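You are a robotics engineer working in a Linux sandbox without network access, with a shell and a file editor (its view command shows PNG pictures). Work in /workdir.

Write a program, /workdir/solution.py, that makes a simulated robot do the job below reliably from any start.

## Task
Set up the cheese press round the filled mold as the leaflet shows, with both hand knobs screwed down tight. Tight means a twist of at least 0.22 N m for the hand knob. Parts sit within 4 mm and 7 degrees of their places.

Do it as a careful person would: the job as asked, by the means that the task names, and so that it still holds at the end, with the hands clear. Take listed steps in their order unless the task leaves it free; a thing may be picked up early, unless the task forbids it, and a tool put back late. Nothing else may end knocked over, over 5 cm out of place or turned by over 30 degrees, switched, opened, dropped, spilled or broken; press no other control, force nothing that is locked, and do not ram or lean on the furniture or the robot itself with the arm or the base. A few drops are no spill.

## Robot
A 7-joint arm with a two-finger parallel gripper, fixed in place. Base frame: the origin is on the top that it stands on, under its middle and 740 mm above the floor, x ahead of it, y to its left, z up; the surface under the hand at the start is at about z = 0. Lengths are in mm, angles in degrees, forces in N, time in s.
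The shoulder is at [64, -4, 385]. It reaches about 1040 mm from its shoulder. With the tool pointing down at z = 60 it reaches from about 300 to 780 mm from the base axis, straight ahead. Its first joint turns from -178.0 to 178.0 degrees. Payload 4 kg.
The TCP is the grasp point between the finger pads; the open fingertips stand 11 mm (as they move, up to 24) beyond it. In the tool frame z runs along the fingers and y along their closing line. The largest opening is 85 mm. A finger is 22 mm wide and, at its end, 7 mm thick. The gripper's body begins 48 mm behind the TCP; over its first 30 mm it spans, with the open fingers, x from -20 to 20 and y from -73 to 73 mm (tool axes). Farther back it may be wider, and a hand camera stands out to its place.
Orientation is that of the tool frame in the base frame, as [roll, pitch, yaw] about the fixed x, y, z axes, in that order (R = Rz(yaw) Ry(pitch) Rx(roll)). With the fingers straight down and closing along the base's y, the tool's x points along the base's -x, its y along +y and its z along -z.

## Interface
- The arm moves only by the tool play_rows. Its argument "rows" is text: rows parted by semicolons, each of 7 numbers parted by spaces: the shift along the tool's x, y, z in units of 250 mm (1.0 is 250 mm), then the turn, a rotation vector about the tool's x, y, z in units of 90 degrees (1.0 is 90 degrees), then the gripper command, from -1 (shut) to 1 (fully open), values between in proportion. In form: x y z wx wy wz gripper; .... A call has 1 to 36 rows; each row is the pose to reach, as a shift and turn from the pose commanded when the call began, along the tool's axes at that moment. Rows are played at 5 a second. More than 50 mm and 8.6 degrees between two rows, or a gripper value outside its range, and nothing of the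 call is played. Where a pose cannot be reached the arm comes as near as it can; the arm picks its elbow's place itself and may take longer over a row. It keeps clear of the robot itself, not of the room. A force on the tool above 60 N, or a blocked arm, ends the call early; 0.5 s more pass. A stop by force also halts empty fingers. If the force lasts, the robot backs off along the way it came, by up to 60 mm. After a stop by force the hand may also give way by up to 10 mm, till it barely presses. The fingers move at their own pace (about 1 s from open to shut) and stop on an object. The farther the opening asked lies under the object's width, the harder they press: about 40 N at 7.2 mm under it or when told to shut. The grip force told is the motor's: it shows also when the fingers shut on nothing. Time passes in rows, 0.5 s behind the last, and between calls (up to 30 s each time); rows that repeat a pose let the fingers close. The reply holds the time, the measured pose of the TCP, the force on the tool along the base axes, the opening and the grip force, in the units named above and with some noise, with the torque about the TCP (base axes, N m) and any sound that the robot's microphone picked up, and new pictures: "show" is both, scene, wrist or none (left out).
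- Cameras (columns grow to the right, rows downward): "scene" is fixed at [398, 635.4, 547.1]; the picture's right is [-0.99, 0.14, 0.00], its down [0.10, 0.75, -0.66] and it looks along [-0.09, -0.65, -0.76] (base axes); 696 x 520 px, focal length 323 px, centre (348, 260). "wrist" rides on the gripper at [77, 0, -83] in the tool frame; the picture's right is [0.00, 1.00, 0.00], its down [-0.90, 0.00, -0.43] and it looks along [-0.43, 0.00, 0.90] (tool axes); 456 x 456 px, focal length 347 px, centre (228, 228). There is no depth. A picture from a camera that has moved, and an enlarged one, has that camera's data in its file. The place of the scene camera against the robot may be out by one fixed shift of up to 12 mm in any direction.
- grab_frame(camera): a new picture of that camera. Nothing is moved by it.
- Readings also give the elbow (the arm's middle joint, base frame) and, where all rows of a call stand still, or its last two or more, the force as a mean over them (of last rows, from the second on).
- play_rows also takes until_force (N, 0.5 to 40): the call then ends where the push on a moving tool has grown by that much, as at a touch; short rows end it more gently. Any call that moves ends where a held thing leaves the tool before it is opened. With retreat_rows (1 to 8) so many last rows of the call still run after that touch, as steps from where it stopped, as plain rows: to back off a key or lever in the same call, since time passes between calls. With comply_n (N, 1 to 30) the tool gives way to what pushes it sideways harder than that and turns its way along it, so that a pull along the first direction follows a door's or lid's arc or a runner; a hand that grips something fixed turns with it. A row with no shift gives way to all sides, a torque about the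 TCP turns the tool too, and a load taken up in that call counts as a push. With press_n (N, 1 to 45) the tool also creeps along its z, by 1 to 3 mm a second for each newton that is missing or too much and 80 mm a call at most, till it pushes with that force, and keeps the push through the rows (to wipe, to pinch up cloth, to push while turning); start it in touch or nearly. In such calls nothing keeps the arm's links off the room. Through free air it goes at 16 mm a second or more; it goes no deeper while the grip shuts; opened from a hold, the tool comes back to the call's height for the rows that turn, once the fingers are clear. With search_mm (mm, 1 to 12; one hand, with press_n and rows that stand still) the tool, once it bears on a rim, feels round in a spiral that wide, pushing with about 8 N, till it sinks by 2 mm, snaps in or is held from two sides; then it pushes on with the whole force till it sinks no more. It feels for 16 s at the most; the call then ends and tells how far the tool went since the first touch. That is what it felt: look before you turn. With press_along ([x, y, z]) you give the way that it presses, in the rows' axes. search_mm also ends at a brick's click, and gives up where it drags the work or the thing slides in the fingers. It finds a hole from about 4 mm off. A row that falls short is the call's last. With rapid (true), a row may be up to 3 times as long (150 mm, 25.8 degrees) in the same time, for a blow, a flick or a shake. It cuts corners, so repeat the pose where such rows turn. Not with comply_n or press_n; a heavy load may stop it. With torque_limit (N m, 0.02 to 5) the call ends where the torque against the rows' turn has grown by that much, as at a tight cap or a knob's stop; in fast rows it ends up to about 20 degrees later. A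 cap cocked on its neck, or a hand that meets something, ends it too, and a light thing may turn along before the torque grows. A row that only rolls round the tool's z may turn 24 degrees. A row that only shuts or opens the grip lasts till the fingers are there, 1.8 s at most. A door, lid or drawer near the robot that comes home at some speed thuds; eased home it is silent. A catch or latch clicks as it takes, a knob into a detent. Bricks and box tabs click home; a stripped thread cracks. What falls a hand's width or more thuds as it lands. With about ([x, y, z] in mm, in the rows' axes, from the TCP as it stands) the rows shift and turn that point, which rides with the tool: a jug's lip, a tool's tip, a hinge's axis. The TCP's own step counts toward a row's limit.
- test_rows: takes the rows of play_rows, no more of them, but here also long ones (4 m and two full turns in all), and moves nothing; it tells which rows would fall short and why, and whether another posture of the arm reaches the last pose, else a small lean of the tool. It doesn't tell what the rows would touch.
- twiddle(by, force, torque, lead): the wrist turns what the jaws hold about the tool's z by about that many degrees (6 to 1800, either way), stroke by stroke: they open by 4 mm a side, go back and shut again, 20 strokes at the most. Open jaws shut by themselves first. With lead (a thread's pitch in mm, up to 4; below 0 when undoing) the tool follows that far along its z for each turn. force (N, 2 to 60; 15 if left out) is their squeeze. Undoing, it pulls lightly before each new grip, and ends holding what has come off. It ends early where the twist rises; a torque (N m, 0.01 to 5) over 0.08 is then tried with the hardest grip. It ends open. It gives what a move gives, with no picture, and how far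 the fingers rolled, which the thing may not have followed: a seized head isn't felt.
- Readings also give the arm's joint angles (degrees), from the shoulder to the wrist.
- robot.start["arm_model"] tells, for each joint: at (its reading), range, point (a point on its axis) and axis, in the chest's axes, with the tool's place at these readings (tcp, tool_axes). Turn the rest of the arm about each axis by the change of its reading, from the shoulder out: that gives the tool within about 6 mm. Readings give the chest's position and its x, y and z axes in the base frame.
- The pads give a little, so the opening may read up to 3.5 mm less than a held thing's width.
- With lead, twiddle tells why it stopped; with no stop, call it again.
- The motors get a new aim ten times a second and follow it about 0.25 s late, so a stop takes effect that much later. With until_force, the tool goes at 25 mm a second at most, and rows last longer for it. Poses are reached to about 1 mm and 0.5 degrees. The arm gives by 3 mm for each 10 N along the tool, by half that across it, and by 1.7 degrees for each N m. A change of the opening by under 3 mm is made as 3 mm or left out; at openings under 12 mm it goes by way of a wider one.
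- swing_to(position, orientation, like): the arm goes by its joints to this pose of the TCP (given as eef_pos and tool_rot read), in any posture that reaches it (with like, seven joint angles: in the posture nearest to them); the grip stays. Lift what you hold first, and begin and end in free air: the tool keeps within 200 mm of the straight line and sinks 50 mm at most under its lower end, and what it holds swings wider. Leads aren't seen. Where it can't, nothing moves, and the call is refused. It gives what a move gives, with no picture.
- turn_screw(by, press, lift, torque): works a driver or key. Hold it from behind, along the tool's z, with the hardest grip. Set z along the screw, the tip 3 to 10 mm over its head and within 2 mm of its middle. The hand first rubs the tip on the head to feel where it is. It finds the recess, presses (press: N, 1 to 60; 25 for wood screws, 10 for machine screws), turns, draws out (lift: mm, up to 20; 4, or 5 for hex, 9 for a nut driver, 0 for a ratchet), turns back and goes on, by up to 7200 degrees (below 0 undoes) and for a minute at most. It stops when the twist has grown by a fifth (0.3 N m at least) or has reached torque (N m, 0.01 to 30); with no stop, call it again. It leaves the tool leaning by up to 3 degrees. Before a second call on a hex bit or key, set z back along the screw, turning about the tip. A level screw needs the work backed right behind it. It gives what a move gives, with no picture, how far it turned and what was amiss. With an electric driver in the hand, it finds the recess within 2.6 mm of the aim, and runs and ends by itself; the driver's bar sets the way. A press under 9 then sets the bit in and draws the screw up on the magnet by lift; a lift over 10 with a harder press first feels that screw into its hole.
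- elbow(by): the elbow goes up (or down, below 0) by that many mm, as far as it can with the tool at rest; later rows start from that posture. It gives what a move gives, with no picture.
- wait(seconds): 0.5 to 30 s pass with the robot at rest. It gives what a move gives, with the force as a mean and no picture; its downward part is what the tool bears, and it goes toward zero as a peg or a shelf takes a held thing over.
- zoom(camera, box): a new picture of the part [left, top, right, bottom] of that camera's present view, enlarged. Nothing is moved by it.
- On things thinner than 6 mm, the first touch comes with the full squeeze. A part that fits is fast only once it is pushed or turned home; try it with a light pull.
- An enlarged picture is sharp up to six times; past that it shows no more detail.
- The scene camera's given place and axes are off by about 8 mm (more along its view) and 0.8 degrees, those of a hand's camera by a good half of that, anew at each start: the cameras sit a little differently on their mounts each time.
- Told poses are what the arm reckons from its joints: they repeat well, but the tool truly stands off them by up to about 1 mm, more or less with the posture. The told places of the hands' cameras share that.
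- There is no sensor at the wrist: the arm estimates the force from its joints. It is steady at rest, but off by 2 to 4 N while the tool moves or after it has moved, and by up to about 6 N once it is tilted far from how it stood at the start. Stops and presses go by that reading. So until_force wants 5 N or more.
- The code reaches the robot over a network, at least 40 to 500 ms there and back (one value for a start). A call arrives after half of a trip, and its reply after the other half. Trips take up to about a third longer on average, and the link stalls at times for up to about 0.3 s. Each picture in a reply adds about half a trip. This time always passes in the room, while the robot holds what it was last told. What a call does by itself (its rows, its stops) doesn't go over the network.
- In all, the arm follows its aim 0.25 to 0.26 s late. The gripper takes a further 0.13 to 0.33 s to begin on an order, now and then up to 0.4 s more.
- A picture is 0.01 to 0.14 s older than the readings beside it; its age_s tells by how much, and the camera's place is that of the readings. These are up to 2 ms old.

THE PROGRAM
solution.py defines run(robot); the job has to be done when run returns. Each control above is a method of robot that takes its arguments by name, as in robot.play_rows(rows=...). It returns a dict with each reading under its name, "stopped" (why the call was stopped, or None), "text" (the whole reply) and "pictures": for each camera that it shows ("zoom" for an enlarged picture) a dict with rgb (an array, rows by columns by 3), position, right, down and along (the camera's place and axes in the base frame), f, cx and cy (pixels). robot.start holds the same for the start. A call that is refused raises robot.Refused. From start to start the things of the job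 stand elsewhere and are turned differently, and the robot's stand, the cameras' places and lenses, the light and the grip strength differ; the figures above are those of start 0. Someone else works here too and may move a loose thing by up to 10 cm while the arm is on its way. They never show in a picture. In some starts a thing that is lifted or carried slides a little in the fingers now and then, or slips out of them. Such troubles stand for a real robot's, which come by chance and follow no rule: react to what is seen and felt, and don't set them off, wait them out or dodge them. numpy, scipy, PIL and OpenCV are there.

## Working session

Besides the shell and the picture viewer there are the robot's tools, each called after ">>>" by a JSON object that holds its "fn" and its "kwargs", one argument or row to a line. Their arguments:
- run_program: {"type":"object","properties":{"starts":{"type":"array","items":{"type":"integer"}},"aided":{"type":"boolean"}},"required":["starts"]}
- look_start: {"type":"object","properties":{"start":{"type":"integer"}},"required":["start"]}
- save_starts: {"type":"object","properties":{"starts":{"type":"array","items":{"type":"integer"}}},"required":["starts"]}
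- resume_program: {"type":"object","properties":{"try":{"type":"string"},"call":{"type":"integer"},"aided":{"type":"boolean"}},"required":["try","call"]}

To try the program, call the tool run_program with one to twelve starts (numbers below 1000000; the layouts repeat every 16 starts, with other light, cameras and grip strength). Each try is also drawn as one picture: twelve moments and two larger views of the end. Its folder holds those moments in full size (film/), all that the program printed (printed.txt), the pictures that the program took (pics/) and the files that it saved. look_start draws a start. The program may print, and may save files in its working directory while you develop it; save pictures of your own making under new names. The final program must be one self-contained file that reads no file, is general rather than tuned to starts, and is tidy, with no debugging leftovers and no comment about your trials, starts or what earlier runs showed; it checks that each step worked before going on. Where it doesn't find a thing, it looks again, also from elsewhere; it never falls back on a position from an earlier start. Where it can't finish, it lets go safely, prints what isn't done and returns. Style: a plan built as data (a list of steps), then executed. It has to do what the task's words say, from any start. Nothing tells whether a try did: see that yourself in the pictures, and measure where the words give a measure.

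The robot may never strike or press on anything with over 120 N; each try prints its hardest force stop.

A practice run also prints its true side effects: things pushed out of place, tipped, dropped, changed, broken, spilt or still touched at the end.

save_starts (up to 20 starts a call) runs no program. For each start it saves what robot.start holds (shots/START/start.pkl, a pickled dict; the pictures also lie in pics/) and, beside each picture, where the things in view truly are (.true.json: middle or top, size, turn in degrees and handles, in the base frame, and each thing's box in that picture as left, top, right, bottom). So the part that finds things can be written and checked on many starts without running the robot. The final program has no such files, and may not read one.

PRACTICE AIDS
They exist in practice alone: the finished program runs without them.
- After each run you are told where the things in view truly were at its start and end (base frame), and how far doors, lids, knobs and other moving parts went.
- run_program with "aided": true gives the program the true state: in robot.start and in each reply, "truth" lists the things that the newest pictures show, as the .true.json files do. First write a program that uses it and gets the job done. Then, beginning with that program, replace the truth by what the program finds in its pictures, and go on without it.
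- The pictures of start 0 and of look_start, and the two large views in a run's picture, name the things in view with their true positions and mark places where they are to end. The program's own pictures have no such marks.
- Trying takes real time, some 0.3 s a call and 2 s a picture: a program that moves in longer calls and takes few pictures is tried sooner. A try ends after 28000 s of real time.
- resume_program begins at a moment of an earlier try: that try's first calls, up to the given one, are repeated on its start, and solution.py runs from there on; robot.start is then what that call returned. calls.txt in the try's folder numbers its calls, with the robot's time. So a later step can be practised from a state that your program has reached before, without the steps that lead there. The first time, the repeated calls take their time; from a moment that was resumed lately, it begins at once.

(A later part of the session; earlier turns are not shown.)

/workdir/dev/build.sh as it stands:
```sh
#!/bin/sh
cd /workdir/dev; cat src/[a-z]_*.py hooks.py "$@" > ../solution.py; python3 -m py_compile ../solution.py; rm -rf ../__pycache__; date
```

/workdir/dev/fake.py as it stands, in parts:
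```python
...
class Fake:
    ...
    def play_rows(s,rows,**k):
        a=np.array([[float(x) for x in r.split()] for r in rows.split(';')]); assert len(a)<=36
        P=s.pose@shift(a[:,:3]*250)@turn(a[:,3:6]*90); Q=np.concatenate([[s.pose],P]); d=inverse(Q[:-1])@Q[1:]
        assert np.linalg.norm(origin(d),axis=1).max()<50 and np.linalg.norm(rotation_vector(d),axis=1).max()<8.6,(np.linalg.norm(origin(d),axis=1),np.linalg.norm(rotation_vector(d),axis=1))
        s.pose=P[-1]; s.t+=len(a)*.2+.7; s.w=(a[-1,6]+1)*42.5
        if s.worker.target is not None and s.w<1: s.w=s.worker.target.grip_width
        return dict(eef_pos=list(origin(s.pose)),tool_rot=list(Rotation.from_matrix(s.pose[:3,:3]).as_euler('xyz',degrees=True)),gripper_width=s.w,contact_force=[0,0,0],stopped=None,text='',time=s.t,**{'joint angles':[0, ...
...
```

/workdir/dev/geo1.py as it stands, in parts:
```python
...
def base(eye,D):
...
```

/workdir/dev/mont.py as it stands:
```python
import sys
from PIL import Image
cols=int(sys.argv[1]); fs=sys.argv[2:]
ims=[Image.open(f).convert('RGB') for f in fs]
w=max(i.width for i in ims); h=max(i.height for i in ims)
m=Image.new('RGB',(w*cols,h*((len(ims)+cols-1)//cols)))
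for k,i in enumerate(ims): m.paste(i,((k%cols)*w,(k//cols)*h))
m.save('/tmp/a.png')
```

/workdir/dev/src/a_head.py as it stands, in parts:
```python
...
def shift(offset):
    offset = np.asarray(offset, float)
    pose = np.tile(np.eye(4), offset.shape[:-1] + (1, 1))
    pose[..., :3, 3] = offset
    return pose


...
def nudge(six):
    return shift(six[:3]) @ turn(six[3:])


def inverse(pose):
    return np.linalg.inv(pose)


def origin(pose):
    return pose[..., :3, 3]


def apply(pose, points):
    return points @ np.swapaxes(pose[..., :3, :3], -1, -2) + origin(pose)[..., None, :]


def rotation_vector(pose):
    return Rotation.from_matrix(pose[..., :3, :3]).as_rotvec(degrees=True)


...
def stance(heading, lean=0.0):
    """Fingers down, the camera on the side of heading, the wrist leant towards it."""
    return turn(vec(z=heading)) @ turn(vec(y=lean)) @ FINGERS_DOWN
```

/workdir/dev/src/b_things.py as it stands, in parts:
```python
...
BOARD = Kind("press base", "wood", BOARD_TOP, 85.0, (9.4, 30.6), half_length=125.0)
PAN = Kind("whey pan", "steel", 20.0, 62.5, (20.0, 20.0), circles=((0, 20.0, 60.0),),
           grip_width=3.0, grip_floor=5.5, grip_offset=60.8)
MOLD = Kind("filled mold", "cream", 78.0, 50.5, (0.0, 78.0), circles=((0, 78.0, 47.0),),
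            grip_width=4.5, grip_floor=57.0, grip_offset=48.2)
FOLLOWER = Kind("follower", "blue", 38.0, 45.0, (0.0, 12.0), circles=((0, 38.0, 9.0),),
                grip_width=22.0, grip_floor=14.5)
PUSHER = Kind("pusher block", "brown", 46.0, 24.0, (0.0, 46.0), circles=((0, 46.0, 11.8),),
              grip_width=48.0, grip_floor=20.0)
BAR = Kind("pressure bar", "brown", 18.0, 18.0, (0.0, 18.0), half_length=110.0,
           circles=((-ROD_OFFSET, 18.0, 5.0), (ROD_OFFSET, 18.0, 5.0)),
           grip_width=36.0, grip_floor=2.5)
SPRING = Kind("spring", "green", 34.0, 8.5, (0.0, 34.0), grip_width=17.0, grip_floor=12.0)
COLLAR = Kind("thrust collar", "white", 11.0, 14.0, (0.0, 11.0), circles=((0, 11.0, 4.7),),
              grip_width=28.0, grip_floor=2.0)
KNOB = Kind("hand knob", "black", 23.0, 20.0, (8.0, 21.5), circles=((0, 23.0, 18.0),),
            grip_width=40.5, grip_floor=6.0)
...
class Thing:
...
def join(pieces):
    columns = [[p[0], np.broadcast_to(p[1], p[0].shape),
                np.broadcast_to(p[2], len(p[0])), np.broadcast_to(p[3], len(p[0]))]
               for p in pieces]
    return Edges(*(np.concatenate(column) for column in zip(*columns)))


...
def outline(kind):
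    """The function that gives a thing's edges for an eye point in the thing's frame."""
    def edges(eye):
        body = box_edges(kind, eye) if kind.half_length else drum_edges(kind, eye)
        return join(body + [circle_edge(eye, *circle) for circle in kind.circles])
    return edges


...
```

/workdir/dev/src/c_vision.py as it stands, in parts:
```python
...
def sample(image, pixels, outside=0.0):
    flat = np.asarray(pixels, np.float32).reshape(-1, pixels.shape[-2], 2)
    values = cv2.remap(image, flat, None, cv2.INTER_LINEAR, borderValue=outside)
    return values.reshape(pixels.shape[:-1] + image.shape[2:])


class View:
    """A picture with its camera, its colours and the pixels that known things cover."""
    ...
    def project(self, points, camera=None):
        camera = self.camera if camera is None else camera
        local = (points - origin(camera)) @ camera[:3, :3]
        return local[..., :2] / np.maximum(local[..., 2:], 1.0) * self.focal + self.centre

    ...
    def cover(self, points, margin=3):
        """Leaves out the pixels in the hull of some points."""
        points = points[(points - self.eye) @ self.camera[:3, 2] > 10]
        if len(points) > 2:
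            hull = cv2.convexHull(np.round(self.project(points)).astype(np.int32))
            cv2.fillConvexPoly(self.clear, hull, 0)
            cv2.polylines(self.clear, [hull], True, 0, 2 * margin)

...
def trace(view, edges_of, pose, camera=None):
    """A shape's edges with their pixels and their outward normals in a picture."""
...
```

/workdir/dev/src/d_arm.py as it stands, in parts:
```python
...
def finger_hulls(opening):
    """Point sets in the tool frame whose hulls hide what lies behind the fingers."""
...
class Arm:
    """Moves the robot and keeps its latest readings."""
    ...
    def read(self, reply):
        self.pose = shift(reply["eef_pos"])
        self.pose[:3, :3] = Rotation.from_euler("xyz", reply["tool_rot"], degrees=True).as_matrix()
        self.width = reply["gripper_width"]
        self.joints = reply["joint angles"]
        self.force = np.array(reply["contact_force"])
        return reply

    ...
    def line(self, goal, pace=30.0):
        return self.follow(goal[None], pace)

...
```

View /workdir/runs/008_start5/film.png

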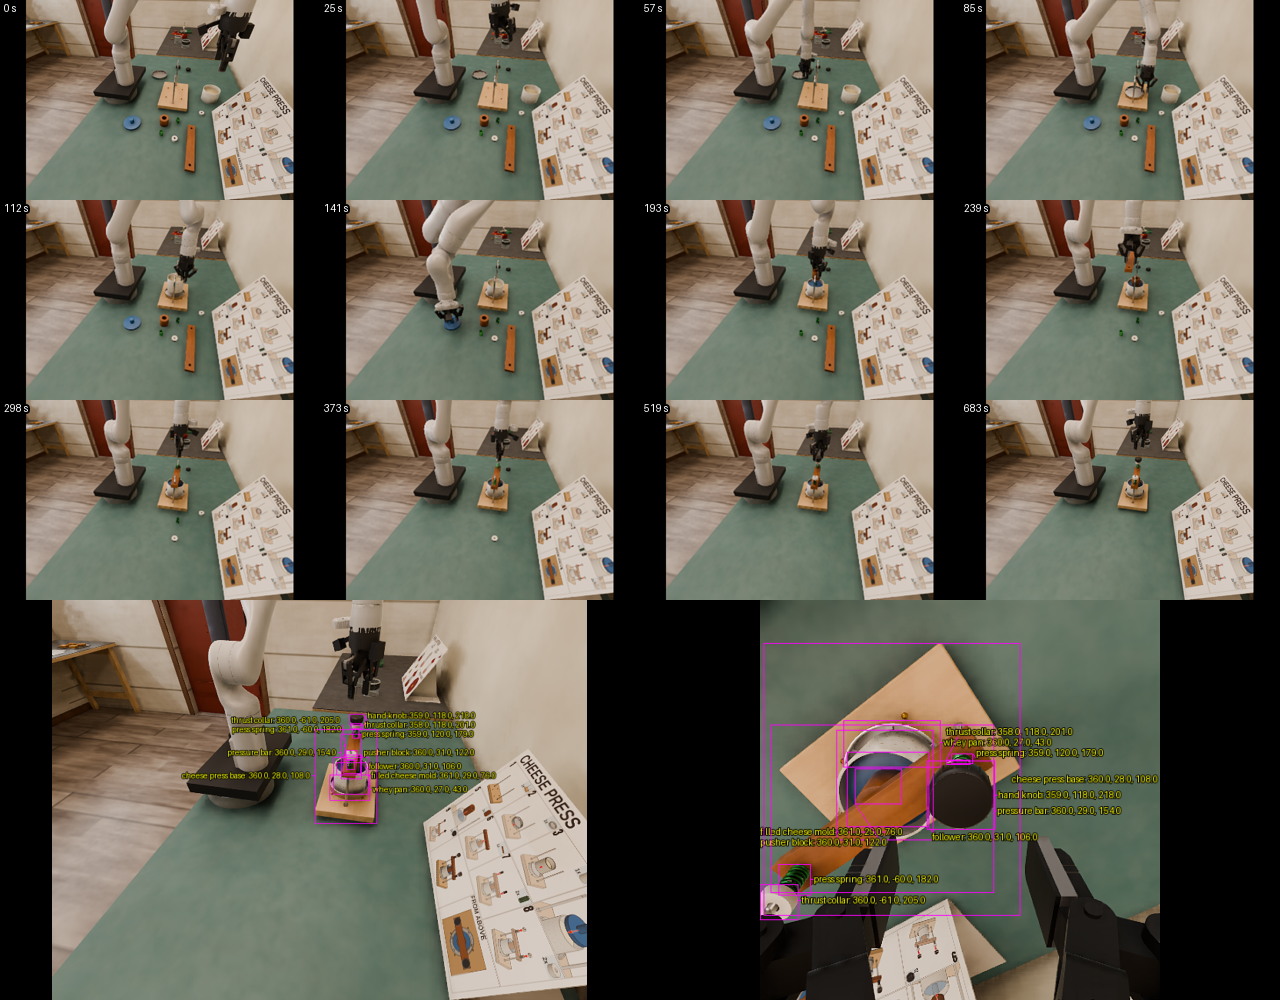

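```bash
cd /workdir/runs/008_start5; cut -c1-330 calls.log | sed -n '31,47p;206,214p;250,263p'; python3 /workdir/dev/mont.py 4 v010.jpg v011.jpg v012.jpg v013.jpg v040.jpg v041.jpg v042.jpg v043.jpg v044.jpg v047.jpg v048.jpg v049.jpg
```

```text
31 grab_frame {'camera': 'wrist'} None None None None None None None None ['taken']
32 play_rows {'rows': 2} 58.6 [265.2, 245.2, 30.2] [179.8, 0.0, 58.9] [1.2, 0.0, 1.0] [0.11, 0.29, 0.04] 23.0 0.1 [49.8, 50.2, -0.3, 130.5, -27.1, -0.9, 35.9] []
33 play_rows {'rows': 2} 60.1 [264.9, 244.7, 28.7] [-179.9, -0.4, 58.9] [0.0, -0.3, 0.4] [0.07, 0.09, 0.0] 23.0 0.1 [48.6, 50.5, -1.3, 130.9, -26.7, -1.9, 36.2] []
34 play_rows {'rows': 2} 61.3 [265.2, 244.6, 30.0] [-179.8, 0.3, 58.4] [-0.5, -0.3, 0.1] [-0.05, -0.01, -0.02] 23.0 0.2 [49.5, 50.3, -0.2, 130.2, -27.1, -0.1, 35.9] []
35 play_rows {'rows': 2} 63.3 [265.2, 244.5, 31.1] [-179.9, 0.3, 58.4] [0.0, -0.1, -0.2] [-0.15, 0.14, -0.05] 3.8 24.1 [49.6, 50.1, -0.1, 130.3, -27.1, 0.0, 35.8] ['mean force: [-0.11, -0.18, -0.4]']
36 play_rows {'rows': 6} 65.3 [264.8, 244.5, 55.6] [180.0, 0.4, 58.4] [1.1, 0.4, 0.2] [-0.22, 0.07, -0.04] 3.8 24.1 [52.0, 45.6, 2.8, 130.8, -26.9, 4.4, 35.2] []
37 test_rows {'rows': 17} None None None None None None None None ['every row is in reach']
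38 play_rows {'rows': 31} 73.0 [420.5, 28.7, 92.5] [179.9, -0.3, 89.8] [-0.2, -0.3, -1.3] [-0.06, -0.03, 0.03] 3.8 23.6 [10.6, 40.7, 8.9, 123.5, -21.2, 17.2, 106.3] []
39 grab_frame {'camera': 'wrist'} None None None None None None None None ['taken']
40 play_rows {'rows': 6} 75.7 [421.0, 31.9, 96.9] [179.9, 18.9, 90.3] [0.1, -3.5, -0.1] [0.46, 0.05, -0.1] 3.8 23.9 [43.7, 47.7, 34.1, 120.2, -15.9, 24.3, 87.3] []
41 play_rows {'rows': 2} 77.0 [419.8, 31.7, 85.8] [179.9, 18.8, 90.3] [2.0, 0.0, -0.3] [0.05, 0.31, -0.13] 3.8 24.4 [42.9, 49.1, 32.7, 120.3, -16.5, 22.6, 87.2] []
42 play_rows {'rows': 2} 78.3 [419.9, 31.7, 85.6] [179.8, 18.3, 89.8] [0.7, -0.1, -0.9] [0.01, 0.19, -0.09] 3.8 24.2 [42.2, 48.8, 32.3, 120.4, -16.8, 22.4, 87.4] []
43 play_rows {'rows': 2} 79.5 [420.1, 31.7, 85.0] [-179.9, 18.9, 90.4] [-0.4, 0.2, -1.1] [0.0, -0.02, -0.03] 3.8 23.8 [42.8, 49.2, 32.7, 120.1, -16.4, 22.8, 87.2] []
44 play_rows {'rows': 2} 80.8 [420.1, 32.1, 85.3] [180.0, 18.4, 89.9] [-0.2, -0.6, -1.2] [0.08, -0.06, -0.08] 3.8 24.0 [42.2, 48.9, 32.3, 120.1, -16.7, 22.9, 87.3] []
45 play_rows {'rows': 7, 'until_force': 7.0} 83.1 [421.4, 31.0, 73.2] [180.0, 18.1, 89.8] [2.1, -0.7, 1.2] [0.09, 0.46, 0.02] 3.8 23.5 [40.7, 50.4, 30.6, 119.9, -17.1, 21.0, 87.4] ["stopped in row 7: the force on the tool changed by as much as was asked; the commanded pose now lies on the row's line, as far along as the tool got
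46 play_rows {'rows': 2} 84.8 [421.0, 32.5, 73.1] [179.9, 18.6, 90.2] [1.6, 0.7, -1.1] [-0.13, 0.43, -0.08] 16.6 0.1 [41.5, 50.6, 31.0, 120.0, -16.9, 20.9, 87.1] ['mean force: [1.72, 0.3, -0.61]']
47 play_rows {'rows': 7} 87.1 [420.9, 53.9, 139.3] [179.9, 18.5, 90.2] [-0.5, 0.6, -0.8] [-0.08, -0.11, -0.08] 16.6 0.1 [48.7, 42.3, 37.4, 118.2, -12.1, 32.3, 82.8] []
206 play_rows {'rows': 4} 366.2 [359.7, 119.1, 256.9] [-179.9, -0.3, 14.9] [1.8, -0.8, 0.7] [-0.1, 0.2, -0.07] 27.5 26.7 [63.8, 18.8, 53.6, 123.2, -21.0, 47.0, 17.8] []
207 play_rows {'rows': 2} 367.4 [360.3, 118.2, 246.6] [-179.8, 0.3, 14.9] [1.8, 0.7, 0.7] [-0.27, 0.45, 0.03] 27.5 26.6 [61.8, 20.5, 52.2, 123.7, -22.8, 46.1, 19.8] []
208 play_rows {'rows': 2} 368.7 [359.5, 119.3, 246.1] [179.6, -0.2, 14.9] [2.4, 0.3, -0.1] [-0.09, 0.45, -0.05] 27.5 26.4 [62.9, 20.3, 52.5, 124.1, -22.3, 45.1, 18.7] []
209 play_rows {'rows': 2} 370.0 [359.5, 119.2, 246.0] [-179.8, 0.2, 15.4] [1.9, 0.3, 0.5] [-0.08, 0.39, 0.04] 27.5 27.3 [61.8, 20.4, 51.9, 123.8, -22.8, 45.9, 20.0] []
210 play_rows {'rows': 2} 371.2 [359.9, 119.1, 245.9] [-179.9, -0.3, 14.9] [2.0, 0.3, 2.0] [-0.1, 0.36, 0.05] 27.5 26.6 [62.2, 20.2, 52.1, 124.2, -22.8, 45.1, 19.5] []
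211 play_rows {'rows': 10, 'until_force': 7.0} 372.9 [360.3, 119.1, 240.9] [-179.9, -0.3, 14.9] [0.4, -0.4, 1.4] [-0.09, 0.25, -0.04] 27.5 26.9 [61.3, 20.8, 51.3, 124.5, -23.6, 44.3, 20.3] ["stopped in row 4: the force on the tool changed by as much as was asked; the commanded pose now lies on the row's line, as far along as the
212 play_rows {'rows': 2} 374.8 [360.4, 119.1, 240.8] [-179.9, -0.3, 14.9] [0.6, -0.1, 0.9] [-0.08, 0.23, -0.04] 41.9 0.0 [61.3, 20.8, 51.3, 124.5, -23.6, 44.3, 20.3] ['mean force: [0.64, -0.11, 1.05]']
213 play_rows {'rows': 7} 377.1 [359.8, 119.6, 311.2] [-179.9, -0.3, 14.9] [-0.2, 0.6, -0.1] [-0.18, 0.01, -0.04] 41.9 0.1 [68.8, 11.7, 56.1, 117.6, -11.8, 56.1, 8.3] []
214 grab_frame {'camera': 'wrist'} None None None None None None None None ['taken']
250 play_rows {'rows': 23} 444.2 [339.8, 113.4, 268.6] [179.8, 0.2, 15.4] [0.9, -1.0, 2.3] [0.12, 0.22, 0.12] 39.0 26.6 [68.6, 14.8, 56.6, 125.0, -16.4, 48.1, 13.7] []
251 grab_frame {'camera': 'wrist'} None None None None None None None None ['taken']
252 play_rows {'rows': 4} 446.6 [360.7, 118.9, 260.3] [-179.8, -0.7, 14.9] [1.6, 2.0, 1.8] [-0.54, 0.18, 0.08] 39.0 26.2 [64.3, 18.2, 54.2, 123.2, -20.6, 47.1, 17.5] []
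253 play_rows {'rows': 2} 447.9 [360.3, 119.0, 250.0] [-179.8, -0.7, 14.9] [1.5, 0.8, 1.7] [-0.22, 0.31, 0.17] 39.0 26.0 [62.9, 19.5, 52.9, 124.2, -22.3, 45.3, 19.2] []
254 play_rows {'rows': 2} 449.2 [360.4, 119.1, 248.8] [-179.8, -0.7, 14.9] [1.0, 0.7, 2.5] [-0.21, 0.25, 0.15] 39.0 26.4 [62.8, 19.6, 52.8, 124.3, -22.5, 45.1, 19.4] []
255 play_rows {'rows': 6, 'until_force': 7.0} 450.8 [359.0, 118.5, 242.8] [179.9, -0.3, 15.3] [0.3, -4.4, 1.5] [0.21, 0.07, -0.01] 39.0 25.9 [62.2, 20.5, 52.0, 124.7, -23.0, 44.4, 20.0] ["stopped in row 4: the force on the tool changed by as much as was asked; the commanded pose now lies on the row's line, as far along as the to
256 twiddle {'by': 1800, 'force': 20, 'torque': 0.34, 'lead': 1.25} 519.3 [358.5, 119.7, 239.2] [179.5, -0.1, 145.4] [1.1, -0.4, 1.4] [0.03, 0.32, 0.08] 58.2 0.0 [78.6, 45.3, 91.6, 125.4, -51.0, 67.0, -175.3] ['mean force: [1.22, -0.87, 1.37]', 'fingers rolled: 950.0', 'strokes: 6']
257 twiddle {'by': 1800, 'force': 20, 'torque': 0.34, 'lead': 1.25} 583.6 [358.7, 119.6, 236.7] [179.5, 0.3, 145.5] [1.3, -0.4, 0.7] [-0.02, 0.11, 0.14] 58.2 0.1 [78.6, 44.9, 90.8, 125.8, -51.1, 65.8, -175.5] ['mean force: [1.13, -0.51, 0.81]', 'fingers rolled: 720.0', 'strokes: 5']
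258 twiddle {'by': 1800, 'force': 20, 'torque': 0.34, 'lead': 1.25} 648.1 [358.8, 118.8, 233.8] [-179.9, 0.5, 145.3] [1.0, -0.9, 1.7] [0.02, 0.31, 0.1] 58.2 0.0 [78.7, 46.3, 91.3, 125.8, -51.7, 66.5, -175.1] ['mean force: [1.66, -0.78, 1.74]', 'fingers rolled: 720.0', 'strokes: 5']
259 play_rows {'rows': 2} 649.9 [358.8, 118.8, 233.7] [-179.9, 0.5, 145.3] [1.1, -0.9, 1.8] [0.02, 0.32, 0.1] 54.4 0.0 [78.7, 46.3, 91.3, 125.8, -51.7, 66.5, -175.1] ['mean force: [1.11, -0.89, 1.79]']
260 play_rows {'rows': 7} 652.2 [357.9, 120.1, 304.4] [-179.9, 0.5, 145.4] [1.2, 0.6, 0.2] [-0.21, 0.21, -0.1] 54.4 0.0 [83.1, 48.5, 106.9, 118.9, -46.2, 82.1, -175.4] []
261 grab_frame {'camera': 'wrist'} None None None None None None None None ['taken']
262 test_rows {'rows': 36} None None None None None None None None ['would fall short: row 23 (row 23: joint 7 at its end (1 is at the shoulder); short by 5.0 mm and 199.0 degrees; another posture of the arm reaches the last pose)']
263 test_rows {'rows': 36} None None None None None None None None ['would fall short: row 21 (row 21: joint 7 at its end (1 is at the shoulder); short by 5.0 mm and 199.0 degrees; another posture of the arm reaches the last pose)']
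```

View /tmp/a.png

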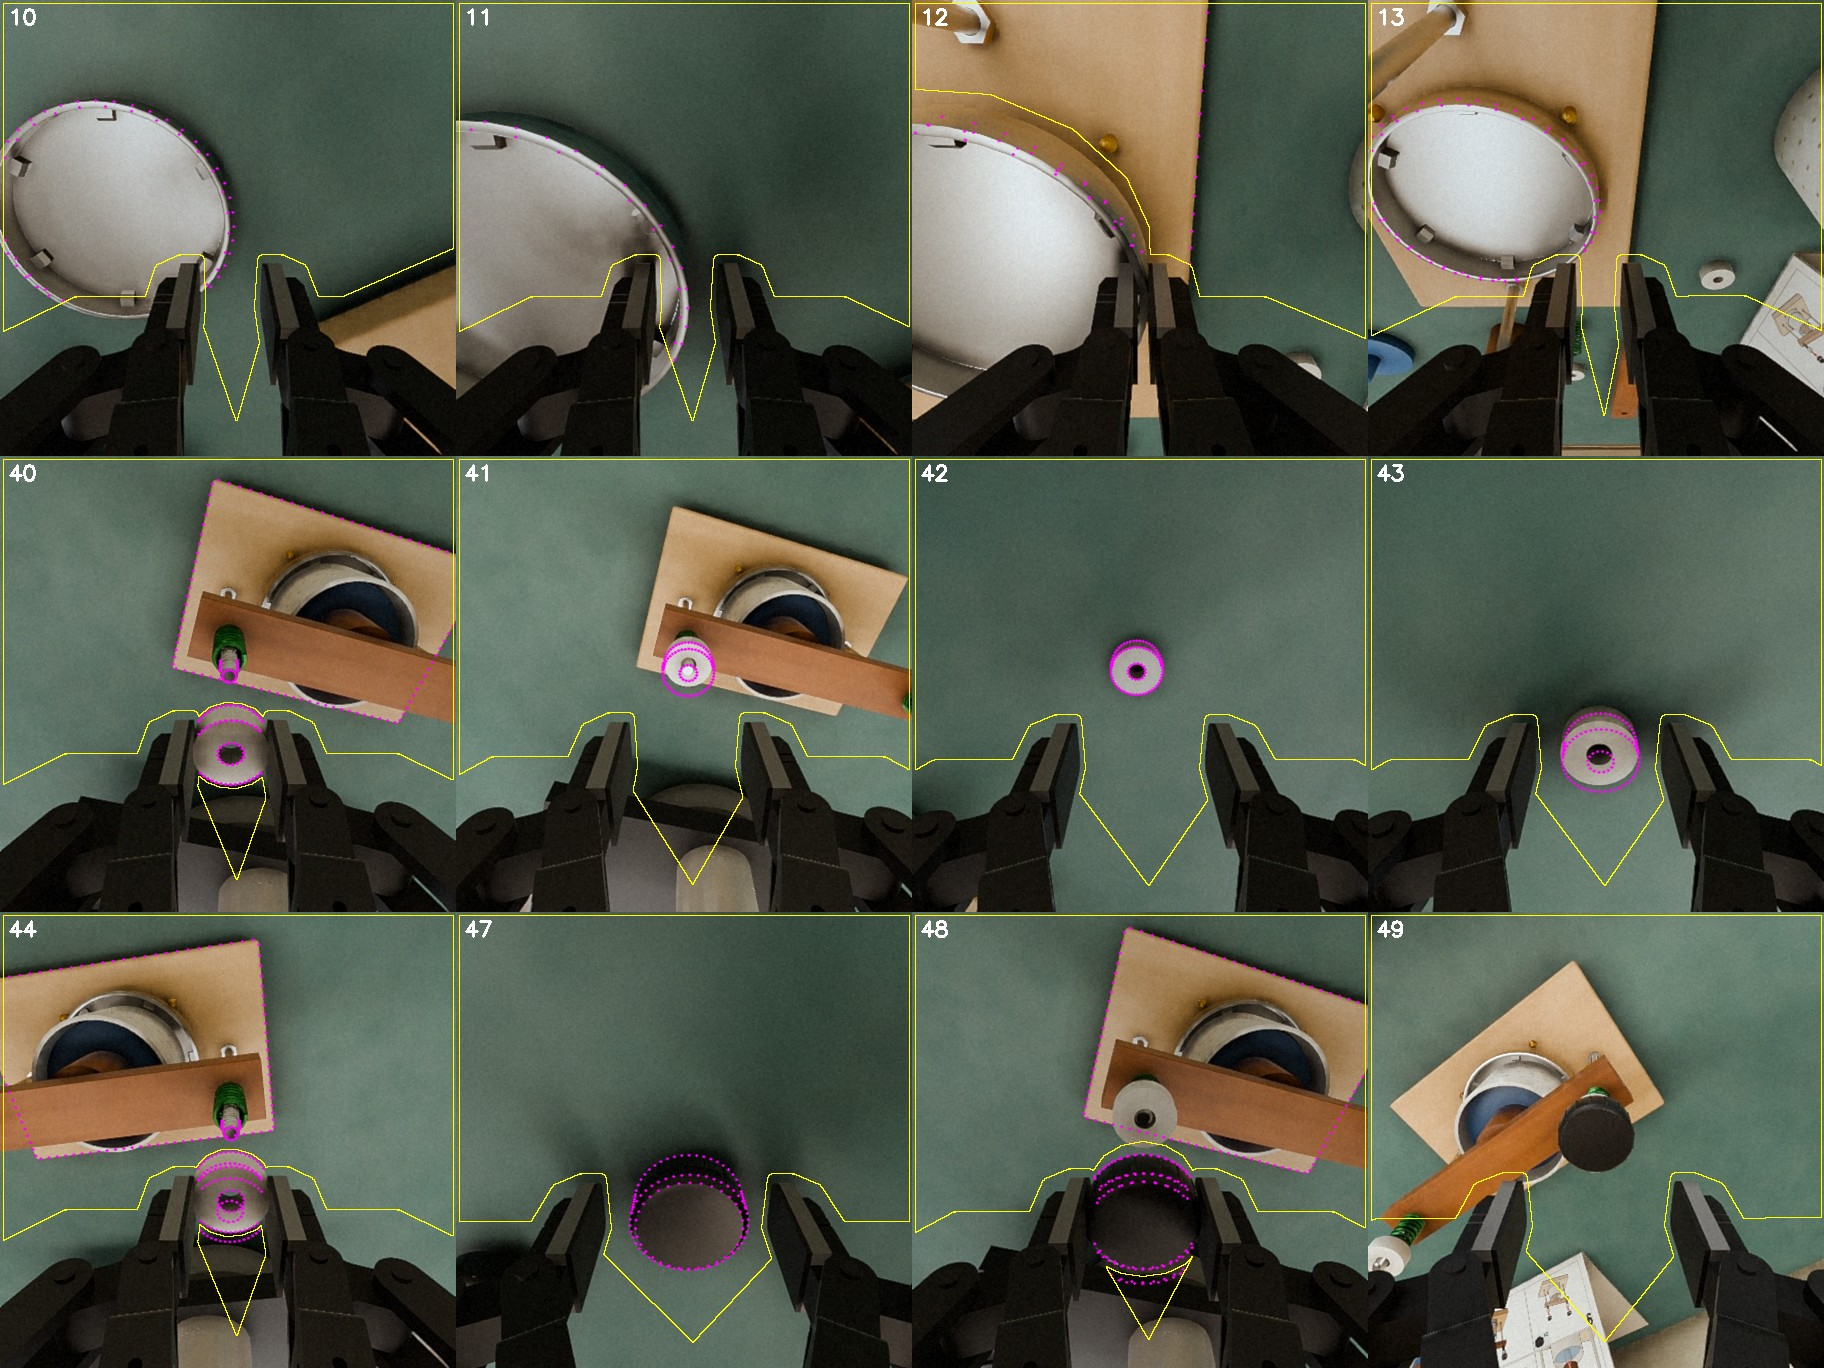

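```bash
cd /workdir/dev; cat > x_steps.py <<'EOF'
def run(robot):
    arm = Arm(robot); rng = np.random.default_rng(1)
    for goal in (shift([360,119,300])@stance(15), shift([520,-150,300])@stance(-60)):
        arm.line(goal); cmd = None
        def rel(step, n=1, hold=1, **k):
            rows = '; '.join(' '.join('%.5f'%v for v in list(np.array(step[:3])/250*s)+list(np.array(step[3:])/90*s)+[1]) for s in list(np.arange(1,n+1)/n)+[1]*hold)
            arm.read(robot.play_rows(rows=rows, **k))
        rel([0,0,0,0,0,0]); base = arm.pose.copy(); cmd = base.copy()
        print('base err', origin(inverse(goal)@base), rotation_vector(inverse(goal)@base))
        for step, n, hold, k in [([0,0,10,0,0,0],2,1,{}),([0,0,0,0,0,0],1,3,{}),([0,0,3,0,0,0],1,1,{}),([0,0,3,0,0,0],1,1,{}),([.5,0,0,0,0,0],1,1,{}),([.5,0,0,0,0,0],1,1,{}),([.5,0,0,0,0,0],1,1,{}),([-.5,0,0,0,0,0],1,1,{}),([-.5,0,0,0,0,0],1,1,{}),([-.5,0,0,0,0,0],1,1,{}),([0,.5,0,0,0,0],1,1,{}),([0,.5,0,0,0,0],1,1,{}),([0,-.5,0,0,0,0],1,1,{}),([0,-.5,0,0,0,0],1,1,{}),([0,0,0,0,0,0],1,1,{}),([0,0,0,0,.4,0],1,1,{}),([0,0,0,0,-.4,0],1,1,{}),([0,0,6,0,0,0],2,0,dict(until_force=7)),([0,0,6,0,0,0],2,0,dict(until_force=7)),([0,0,0,0,0,0],1,1,{}),([0,0,-28,0,0,0],3,1,{}),([0,0,0,0,0,0],1,4,{})]:
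            rel(step, n, hold, **k); cmd = cmd @ nudge(np.array(step,float)); e = inverse(cmd) @ arm.pose
            print(step, origin(e).round(1), rotation_vector(e).round(1), arm.force)
EOF
sh build.sh x_steps.py; cd ../runs/008_start5; ls pics | head -30 | tr '\n' ' '; python3 - <<'EOF'
from PIL import Image
import glob
fs=sorted(glob.glob('pics/*wrist.png')); print(len(fs), fs[8:12])
im=Image.new('RGB',(1824,912))
a=Image.open(fs[8]).crop((0,80,280,360)).resize((912,912),Image.LANCZOS); b=Image.open(fs[9]).crop((0,100,320,420)).resize((912,912),Image.LANCZOS)
im.paste(a,(0,0)); im.paste(b,(912,0)); im.save('/tmp/a.png')
EOF
```

```text
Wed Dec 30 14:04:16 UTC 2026
000_scene.json 000_scene.png 000_wrist.json 000_wrist.png 001_scene.json 001_scene.png 005_wrist.json 005_wrist.png 008_wrist.json 008_wrist.png 012_wrist.json 012_wrist.png 015_wrist.json 015_wrist.png 019_wrist.json 019_wrist.png 022_wrist.json 022_wrist.png 026_wrist.json 026_wrist.png 030_wrist.json 030_wrist.png 034_wrist.json 034_wrist.png 038_wrist.json 038_wrist.png 048_wrist.json 048_wrist.png 059_wrist.json 059_wrist.png 49 ['pics/030_wrist.png', 'pics/034_wrist.png', 'pics/038_wrist.png', 'pics/048_wrist.png']
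```

>>> {"fn": "run_program", "kwargs": {
  "starts": [5]
}}

```text
start 5: the program ran to its end; ended at 68 s after 48 calls; force stops 0; side effects: none; picture: runs/009_start5/film.png
truly, at the start (base frame, mm): whey pan middle [214.0, 275.0, 10.0], turned -61.0 degrees; filled cheese mold middle [583.0, 56.0, 39.0], turned 25.0 degrees; follower middle [167.0, -230.0, 19.0], turned 151.0 degrees; pusher block middle [331.0, -197.0, 23.0], turned 64.0 degrees; pressure bar middle [470.0, -304.0, 9.0], turned -91.0 degrees; press spring middle [401.0, -177.0, 17.0], turned -105.0 degrees; thrust collar middle [396.0, -281.0, 6.0], turned 156.0 degrees; press spring middle [329.0, -270.0, 17.0], turned -121.0 degrees; thrust collar middle [529.0, -87.0, 6.0], turned 42.0 degrees; hand knob middle [351.0, 434.0, 12.0], turned 168.0 degrees; hand knob middle [440.0, 407.0, 12.0], turned -150.0 degrees; cheese press leaflet middle [684.0, -272.0, 133.0], turned -90.0 degrees; cheese press base middle [360.0, 28.0, 108.0], turned -90.0 degrees
truly, at the end (base frame, mm): whey pan middle [214.0, 275.0, 10.0], turned -61.0 degrees; filled cheese mold middle [583.0, 56.0, 39.0], turned 25.0 degrees; follower middle [167.0, -230.0, 19.0], turned 151.0 degrees; pusher block middle [331.0, -197.0, 23.0], turned 64.0 degrees; pressure bar middle [470.0, -304.0, 9.0], turned -91.0 degrees; press spring middle [401.0, -177.0, 17.0], turned -105.0 degrees; thrust collar middle [396.0, -281.0, 6.0], turned 156.0 degrees; press spring middle [329.0, -270.0, 17.0], turned -121.0 degrees; thrust collar middle [529.0, -87.0, 6.0], turned 42.0 degrees; hand knob middle [351.0, 434.0, 12.0], turned 168.0 degrees; hand knob middle [440.0, 407.0, 12.0], turned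 -150.0 degrees; cheese press base middle [360.0, 28.0, 108.0], turned -90.0 degrees; cheese press leaflet middle [684.0, -272.0, 133.0], turned -90.0 degrees
 1.  1.4]
[-0.5, 0, 0, 0, 0, 0] [ 0.2  0.  -0.3] [-0.   0.  -0.1] [2.1 1.1 1.4]
[-0.5, 0, 0, 0, 0, 0] [-0.1  0.2 -0.3] [-0.   0.  -0.1] [1.8 0.3 1.7]
[0, 0.5, 0, 0, 0, 0] [-0.1  0.1 -0.4] [-0.   0.  -0.1] [1.  0.1 1.6]
[0, 0.5, 0, 0, 0, 0] [-0.  -0.4 -0.4] [-0.   0.  -0.1] [0.8 0.  1.6]
[0, -0.5, 0, 0, 0, 0] [-0.1  0.1 -0.4] [-0.   0.  -0.1] [0.9 0.  1.5]
[0, -0.5, 0, 0, 0, 0] [-0.   0.6 -0.4] [-0.   0.  -0.1] [0.9 0.1 1.6]
[0, 0, 0, 0, 0, 0] [-0.   0.6 -0.4] [-0.   0.  -0.1] [0.8 0.1 1.6]
[0, 0, 0, 0, 0.4, 0] [-0.2  0.6 -0.5] [ 0.   0.1 -0.1] [1.  0.  2.1]
[0, 0, 0, 0, -0.4, 0] [-0.   0.6 -0.3] [-0. -0.  0.] [0.7 0.1 2. ]
[0, 0, 6, 0, 0, 0] [ 0.1  0.7 -0.2] [-0.   0.  -0.1] [ 0.1 -0.4  1.1]
[0, 0, 6, 0, 0, 0] [0.3 0.5 0.2] [-0.   0.  -0.1] [-0.7 -1.2  1.2]
[0, 0, 0, 0, 0, 0] [-0.2  0.5 -0.2] [-0. -0.  0.] [-0.8 -1.4  1.6]
[0, 0, -28, 0, 0, 0] [ 0.1  0.1 -0.2] [-0. -0.  0.] [ 0.3 -0.8  0.4]
[0, 0, 0, 0, 0, 0] [ 0.1  0.1 -0.1] [-0. -0.  0.] [ 0.3 -0.8  0.1]
base err [-133.43   12.91  -26.2 ] [  -0.33    0.25 -164.4 ]
[0, 0, 10, 0, 0, 0] [-0.2  0.3  0.1] [-0.   0.  -0.1] [1.2 0.  1. ]
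[0, 0, 0, 0, 0, 0] [-0.2  0.2  0.1] [-0.   0.  -0.1] [1.2 0.2 0.9]
[0, 0, 3, 0, 0, 0] [-0.1  0.1  0.5] [0. 0. 0.] [ 0.2 -1.3  1.3]
[0, 0, 3, 0, 0, 0] [-0.4  0.4  0.4] [0. 0. 0.] [-0.1 -1.9  1.9]
[0.5, 0, 0, 0, 0, 0] [0.1 0.6 0.2] [0. 0. 0.] [-0.2 -1.9  1.6]
[0.5, 0, 0, 0, 0, 0] [-0.4  0.6  0.2] [0. 0. 0.] [-0.1 -1.8  1.4]
[0.5, 0, 0, 0, 0, 0] [0.4 0.6 0.3] [0. 0. 0.] [ 0.6 -2.3  1.6]
[-0.5, 0, 0, 0, 0, 0] [-0.2  0.7  0.3] [-0.   0.  -0.1] [ 0.1 -1.9  1.9]
[-0.5, 0, 0, 0, 0, 0] [0.3 0.7 0.3] [0. 0. 0.] [ 0.  -1.8  1.9]
[-0.5, 0, 0, 0, 0, 0] [-0.1  0.5  0.2] [0. 0. 0.] [-0.2 -1.1  1.3]
[0, 0.5, 0, 0, 0, 0] [-0.1  0.   0.3] [0. 0. 0.] [-0.2 -1.   1.3]
[0, 0.5, 0, 0, 0, 0] [-0.4  0.6  0.2] [-0.   0.  -0.1] [-0.3 -1.   1.9]
[0, -0.5, 0, 0, 0, 0] [-0.2  0.2  0.1] [0. 0. 0.] [ 0.8 -1.2  1.6]
[0, -0.5, 0, 0, 0, 0] [-0.1 -0.1  0.4] [-0.   0.  -0.1] [ 1.1 -1.2  1.1]
[0, 0, 0, 0, 0, 0] [-0.1 -0.1  0.4] [0. 0. 0.] [ 1.1 -1.3  1.2]
[0, 0, 0, 0, 0.4, 0] [-0.3 -0.   0.3] [ 0.   0.1 -0.1] [ 1.  -1.6  1.6]
[0, 0, 0, 0, -0.4, 0] [-0.1 -0.1  0.4] [0. 0. 0.] [ 0.4 -0.6  0.9]
[0, 0, 6, 0, 0, 0] [-0.  -0.1 -0. ] [-0.   0.  -0.1] [ 0.6 -1.6  1.1]
[0, 0, 6, 0, 0, 0] [-0.5  0.5 -0.1] [-0.   0.1 -0.1] [ 0.5 -1.2  1.9]
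[0, 0, 0, 0, 0, 0] [-0.5  0.4 -0.2] [0. 0. 0.] [ 0.7 -1.1  1.8]
[0, 0, -28, 0, 0, 0] [-0.3 -0.3  0.2] [0. 0. 0.] [0.6 1.8 1.3]
[0, 0, 0, 0, 0, 0] [-0.2 -0.3  0.1] [0. 0. 0.] [0.6 1.7 1.3]
```

View /tmp/a.png

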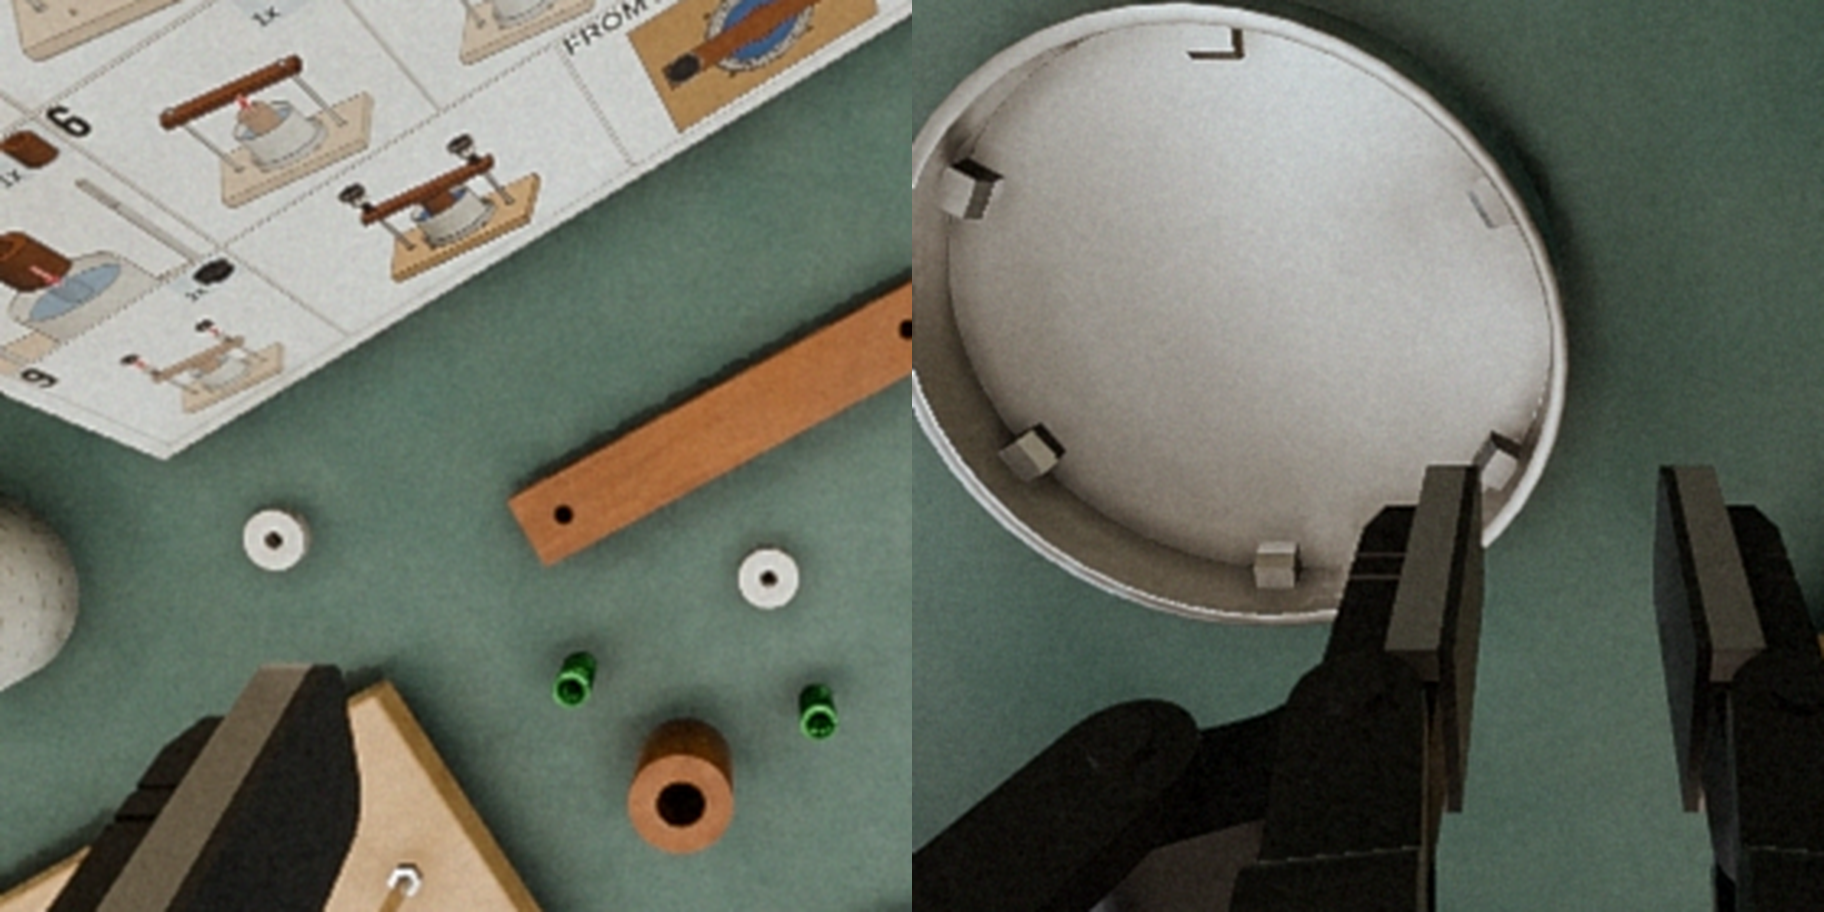

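```bash
cd /workdir/dev; python3 -c "
import json; d=json.load(open('/workdir/shots/5/pics/000_scene.true.json')); print(d.keys()); print(d['things'][0]); print(d['things'][-1])"; cat > rep.py <<'EOF'
"""Replay helpers: views of a recorded run."""
import sys, pickle, glob, json
exec(''.join(open(f).read() for f in sorted(glob.glob('/workdir/dev/src/[a-z]_*.py'))))
from PIL import Image
np.set_printoptions(precision=2, suppress=True, linewidth=200)
def note(*a): print(*a)
KINDS={k.name:k for k in (PAN,MOLD,FOLLOWER,PUSHER,BAR,SPRING,COLLAR,KNOB,BOARD)}
def rundir(r): return glob.glob('/workdir/runs/%03d_*'%r)[0]
_c={}
def recs(r):
    if r not in _c:
        d=rundir(r); R={x['n']:x for x in pickle.load(open(d+'/rec.pkl','rb'))}
        fs=sorted(glob.glob(d+'/pics/*_wrist.json')); J=[np.array(json.load(open(f))['position']) for f in fs]; j=0
        for n,x in R.items():
            while j<len(fs) and np.abs(J[j]-x['pic']['position']).max()>.06: j+=1
            x['file']=fs[j][:-4]+'png' if j<len(fs) else None; j+=1
        _c[r]=R
    return _c[r]
def view(r,n,margin=4):
    x=recs(r)[n]; rgb=np.array(Image.open(x['file']).convert('RGB')); v=View(dict(x['pic'],rgb=rgb),x['mount']); v.tool=x['tool']; v.raw=rgb; v.x=x
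    for h in finger_hulls(x['width']): v.cover(apply(v.tool,h),margin)
    return v
def tile(v,things,c,half=110,size=600):
    """crop round world point c with the things' edges"""
    u=v.project(np.array([c]))[0]; k=size/(2*half); M=np.float32([[k,0,size/2-k*u[0]],[0,k,size/2-k*u[1]]])
    im=cv2.warpAffine(v.raw,M,(size,size),flags=cv2.INTER_CUBIC)
    g=max(1,min(3.,140/np.percentile(im,90).clip(1))); im=np.uint8(np.clip(im*g,0,255))
    for t,col in zip(things,[(255,0,255),(0,255,255),(255,255,0)]*5):
        e,px,_=trace(v,outline(t.kind),t.pose)
        for p in px[e.seen&(sample(v.clear,px)>.5)]: cv2.circle(im,tuple(int(a) for a in (M@[*p,1])*16),20,col,-1,cv2.LINE_AA,4)
    return im
def sheet(ims,cols=3):
    ims=list(ims); ims+=[ims[0]*0]*(-len(ims)%cols); Image.fromarray(np.vstack([np.hstack(ims[i:i+cols]) for i in range(0,len(ims),cols)])).save('/tmp/a.png')
EOF
cat > /tmp/t.py <<'EOF'
exec(open('/workdir/dev/rep.py').read())
ims=[]
for n in (20,21,32,33,48,46):
    v=view(8,n); x=v.x
    if x['held']: t=Thing(KINDS[x['held'][0]],v.tool@x['held'][1])
    elif n==46: t=[Thing(KNOB,p) for k,p in recs(8)[47]['loose'] if k=='hand knob'][0]
    else: k,p=recs(8)[n+1]['fitted'][-1]; t=Thing(KINDS[k],p)
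    ims.append(tile(v,[t],t.middle,{20:130,21:100}.get(n,70)))
sheet(ims)
EOF
python3 /tmp/t.py
```

```text
dict_keys(['time_s', 'things'])
{'name': 'whey pan', 'centre': [214.0, 275.0, 10.0], 'size': [125.0, 125.0, 20.0], 'yaw': -61.0, 'tilt': 0, 'foot_top_z': [0.0, 20.0], 'box': [327, 182, 368, 208]}
{'name': 'cheese press base', 'centre': [360.0, 28.0, 108.0], 'size': [250.0, 170.0, 217.0], 'yaw': -90.0, 'tilt': 0, 'foot_top_z': [0.0, 217.0], 'box': [342, 156, 422, 291]}
```

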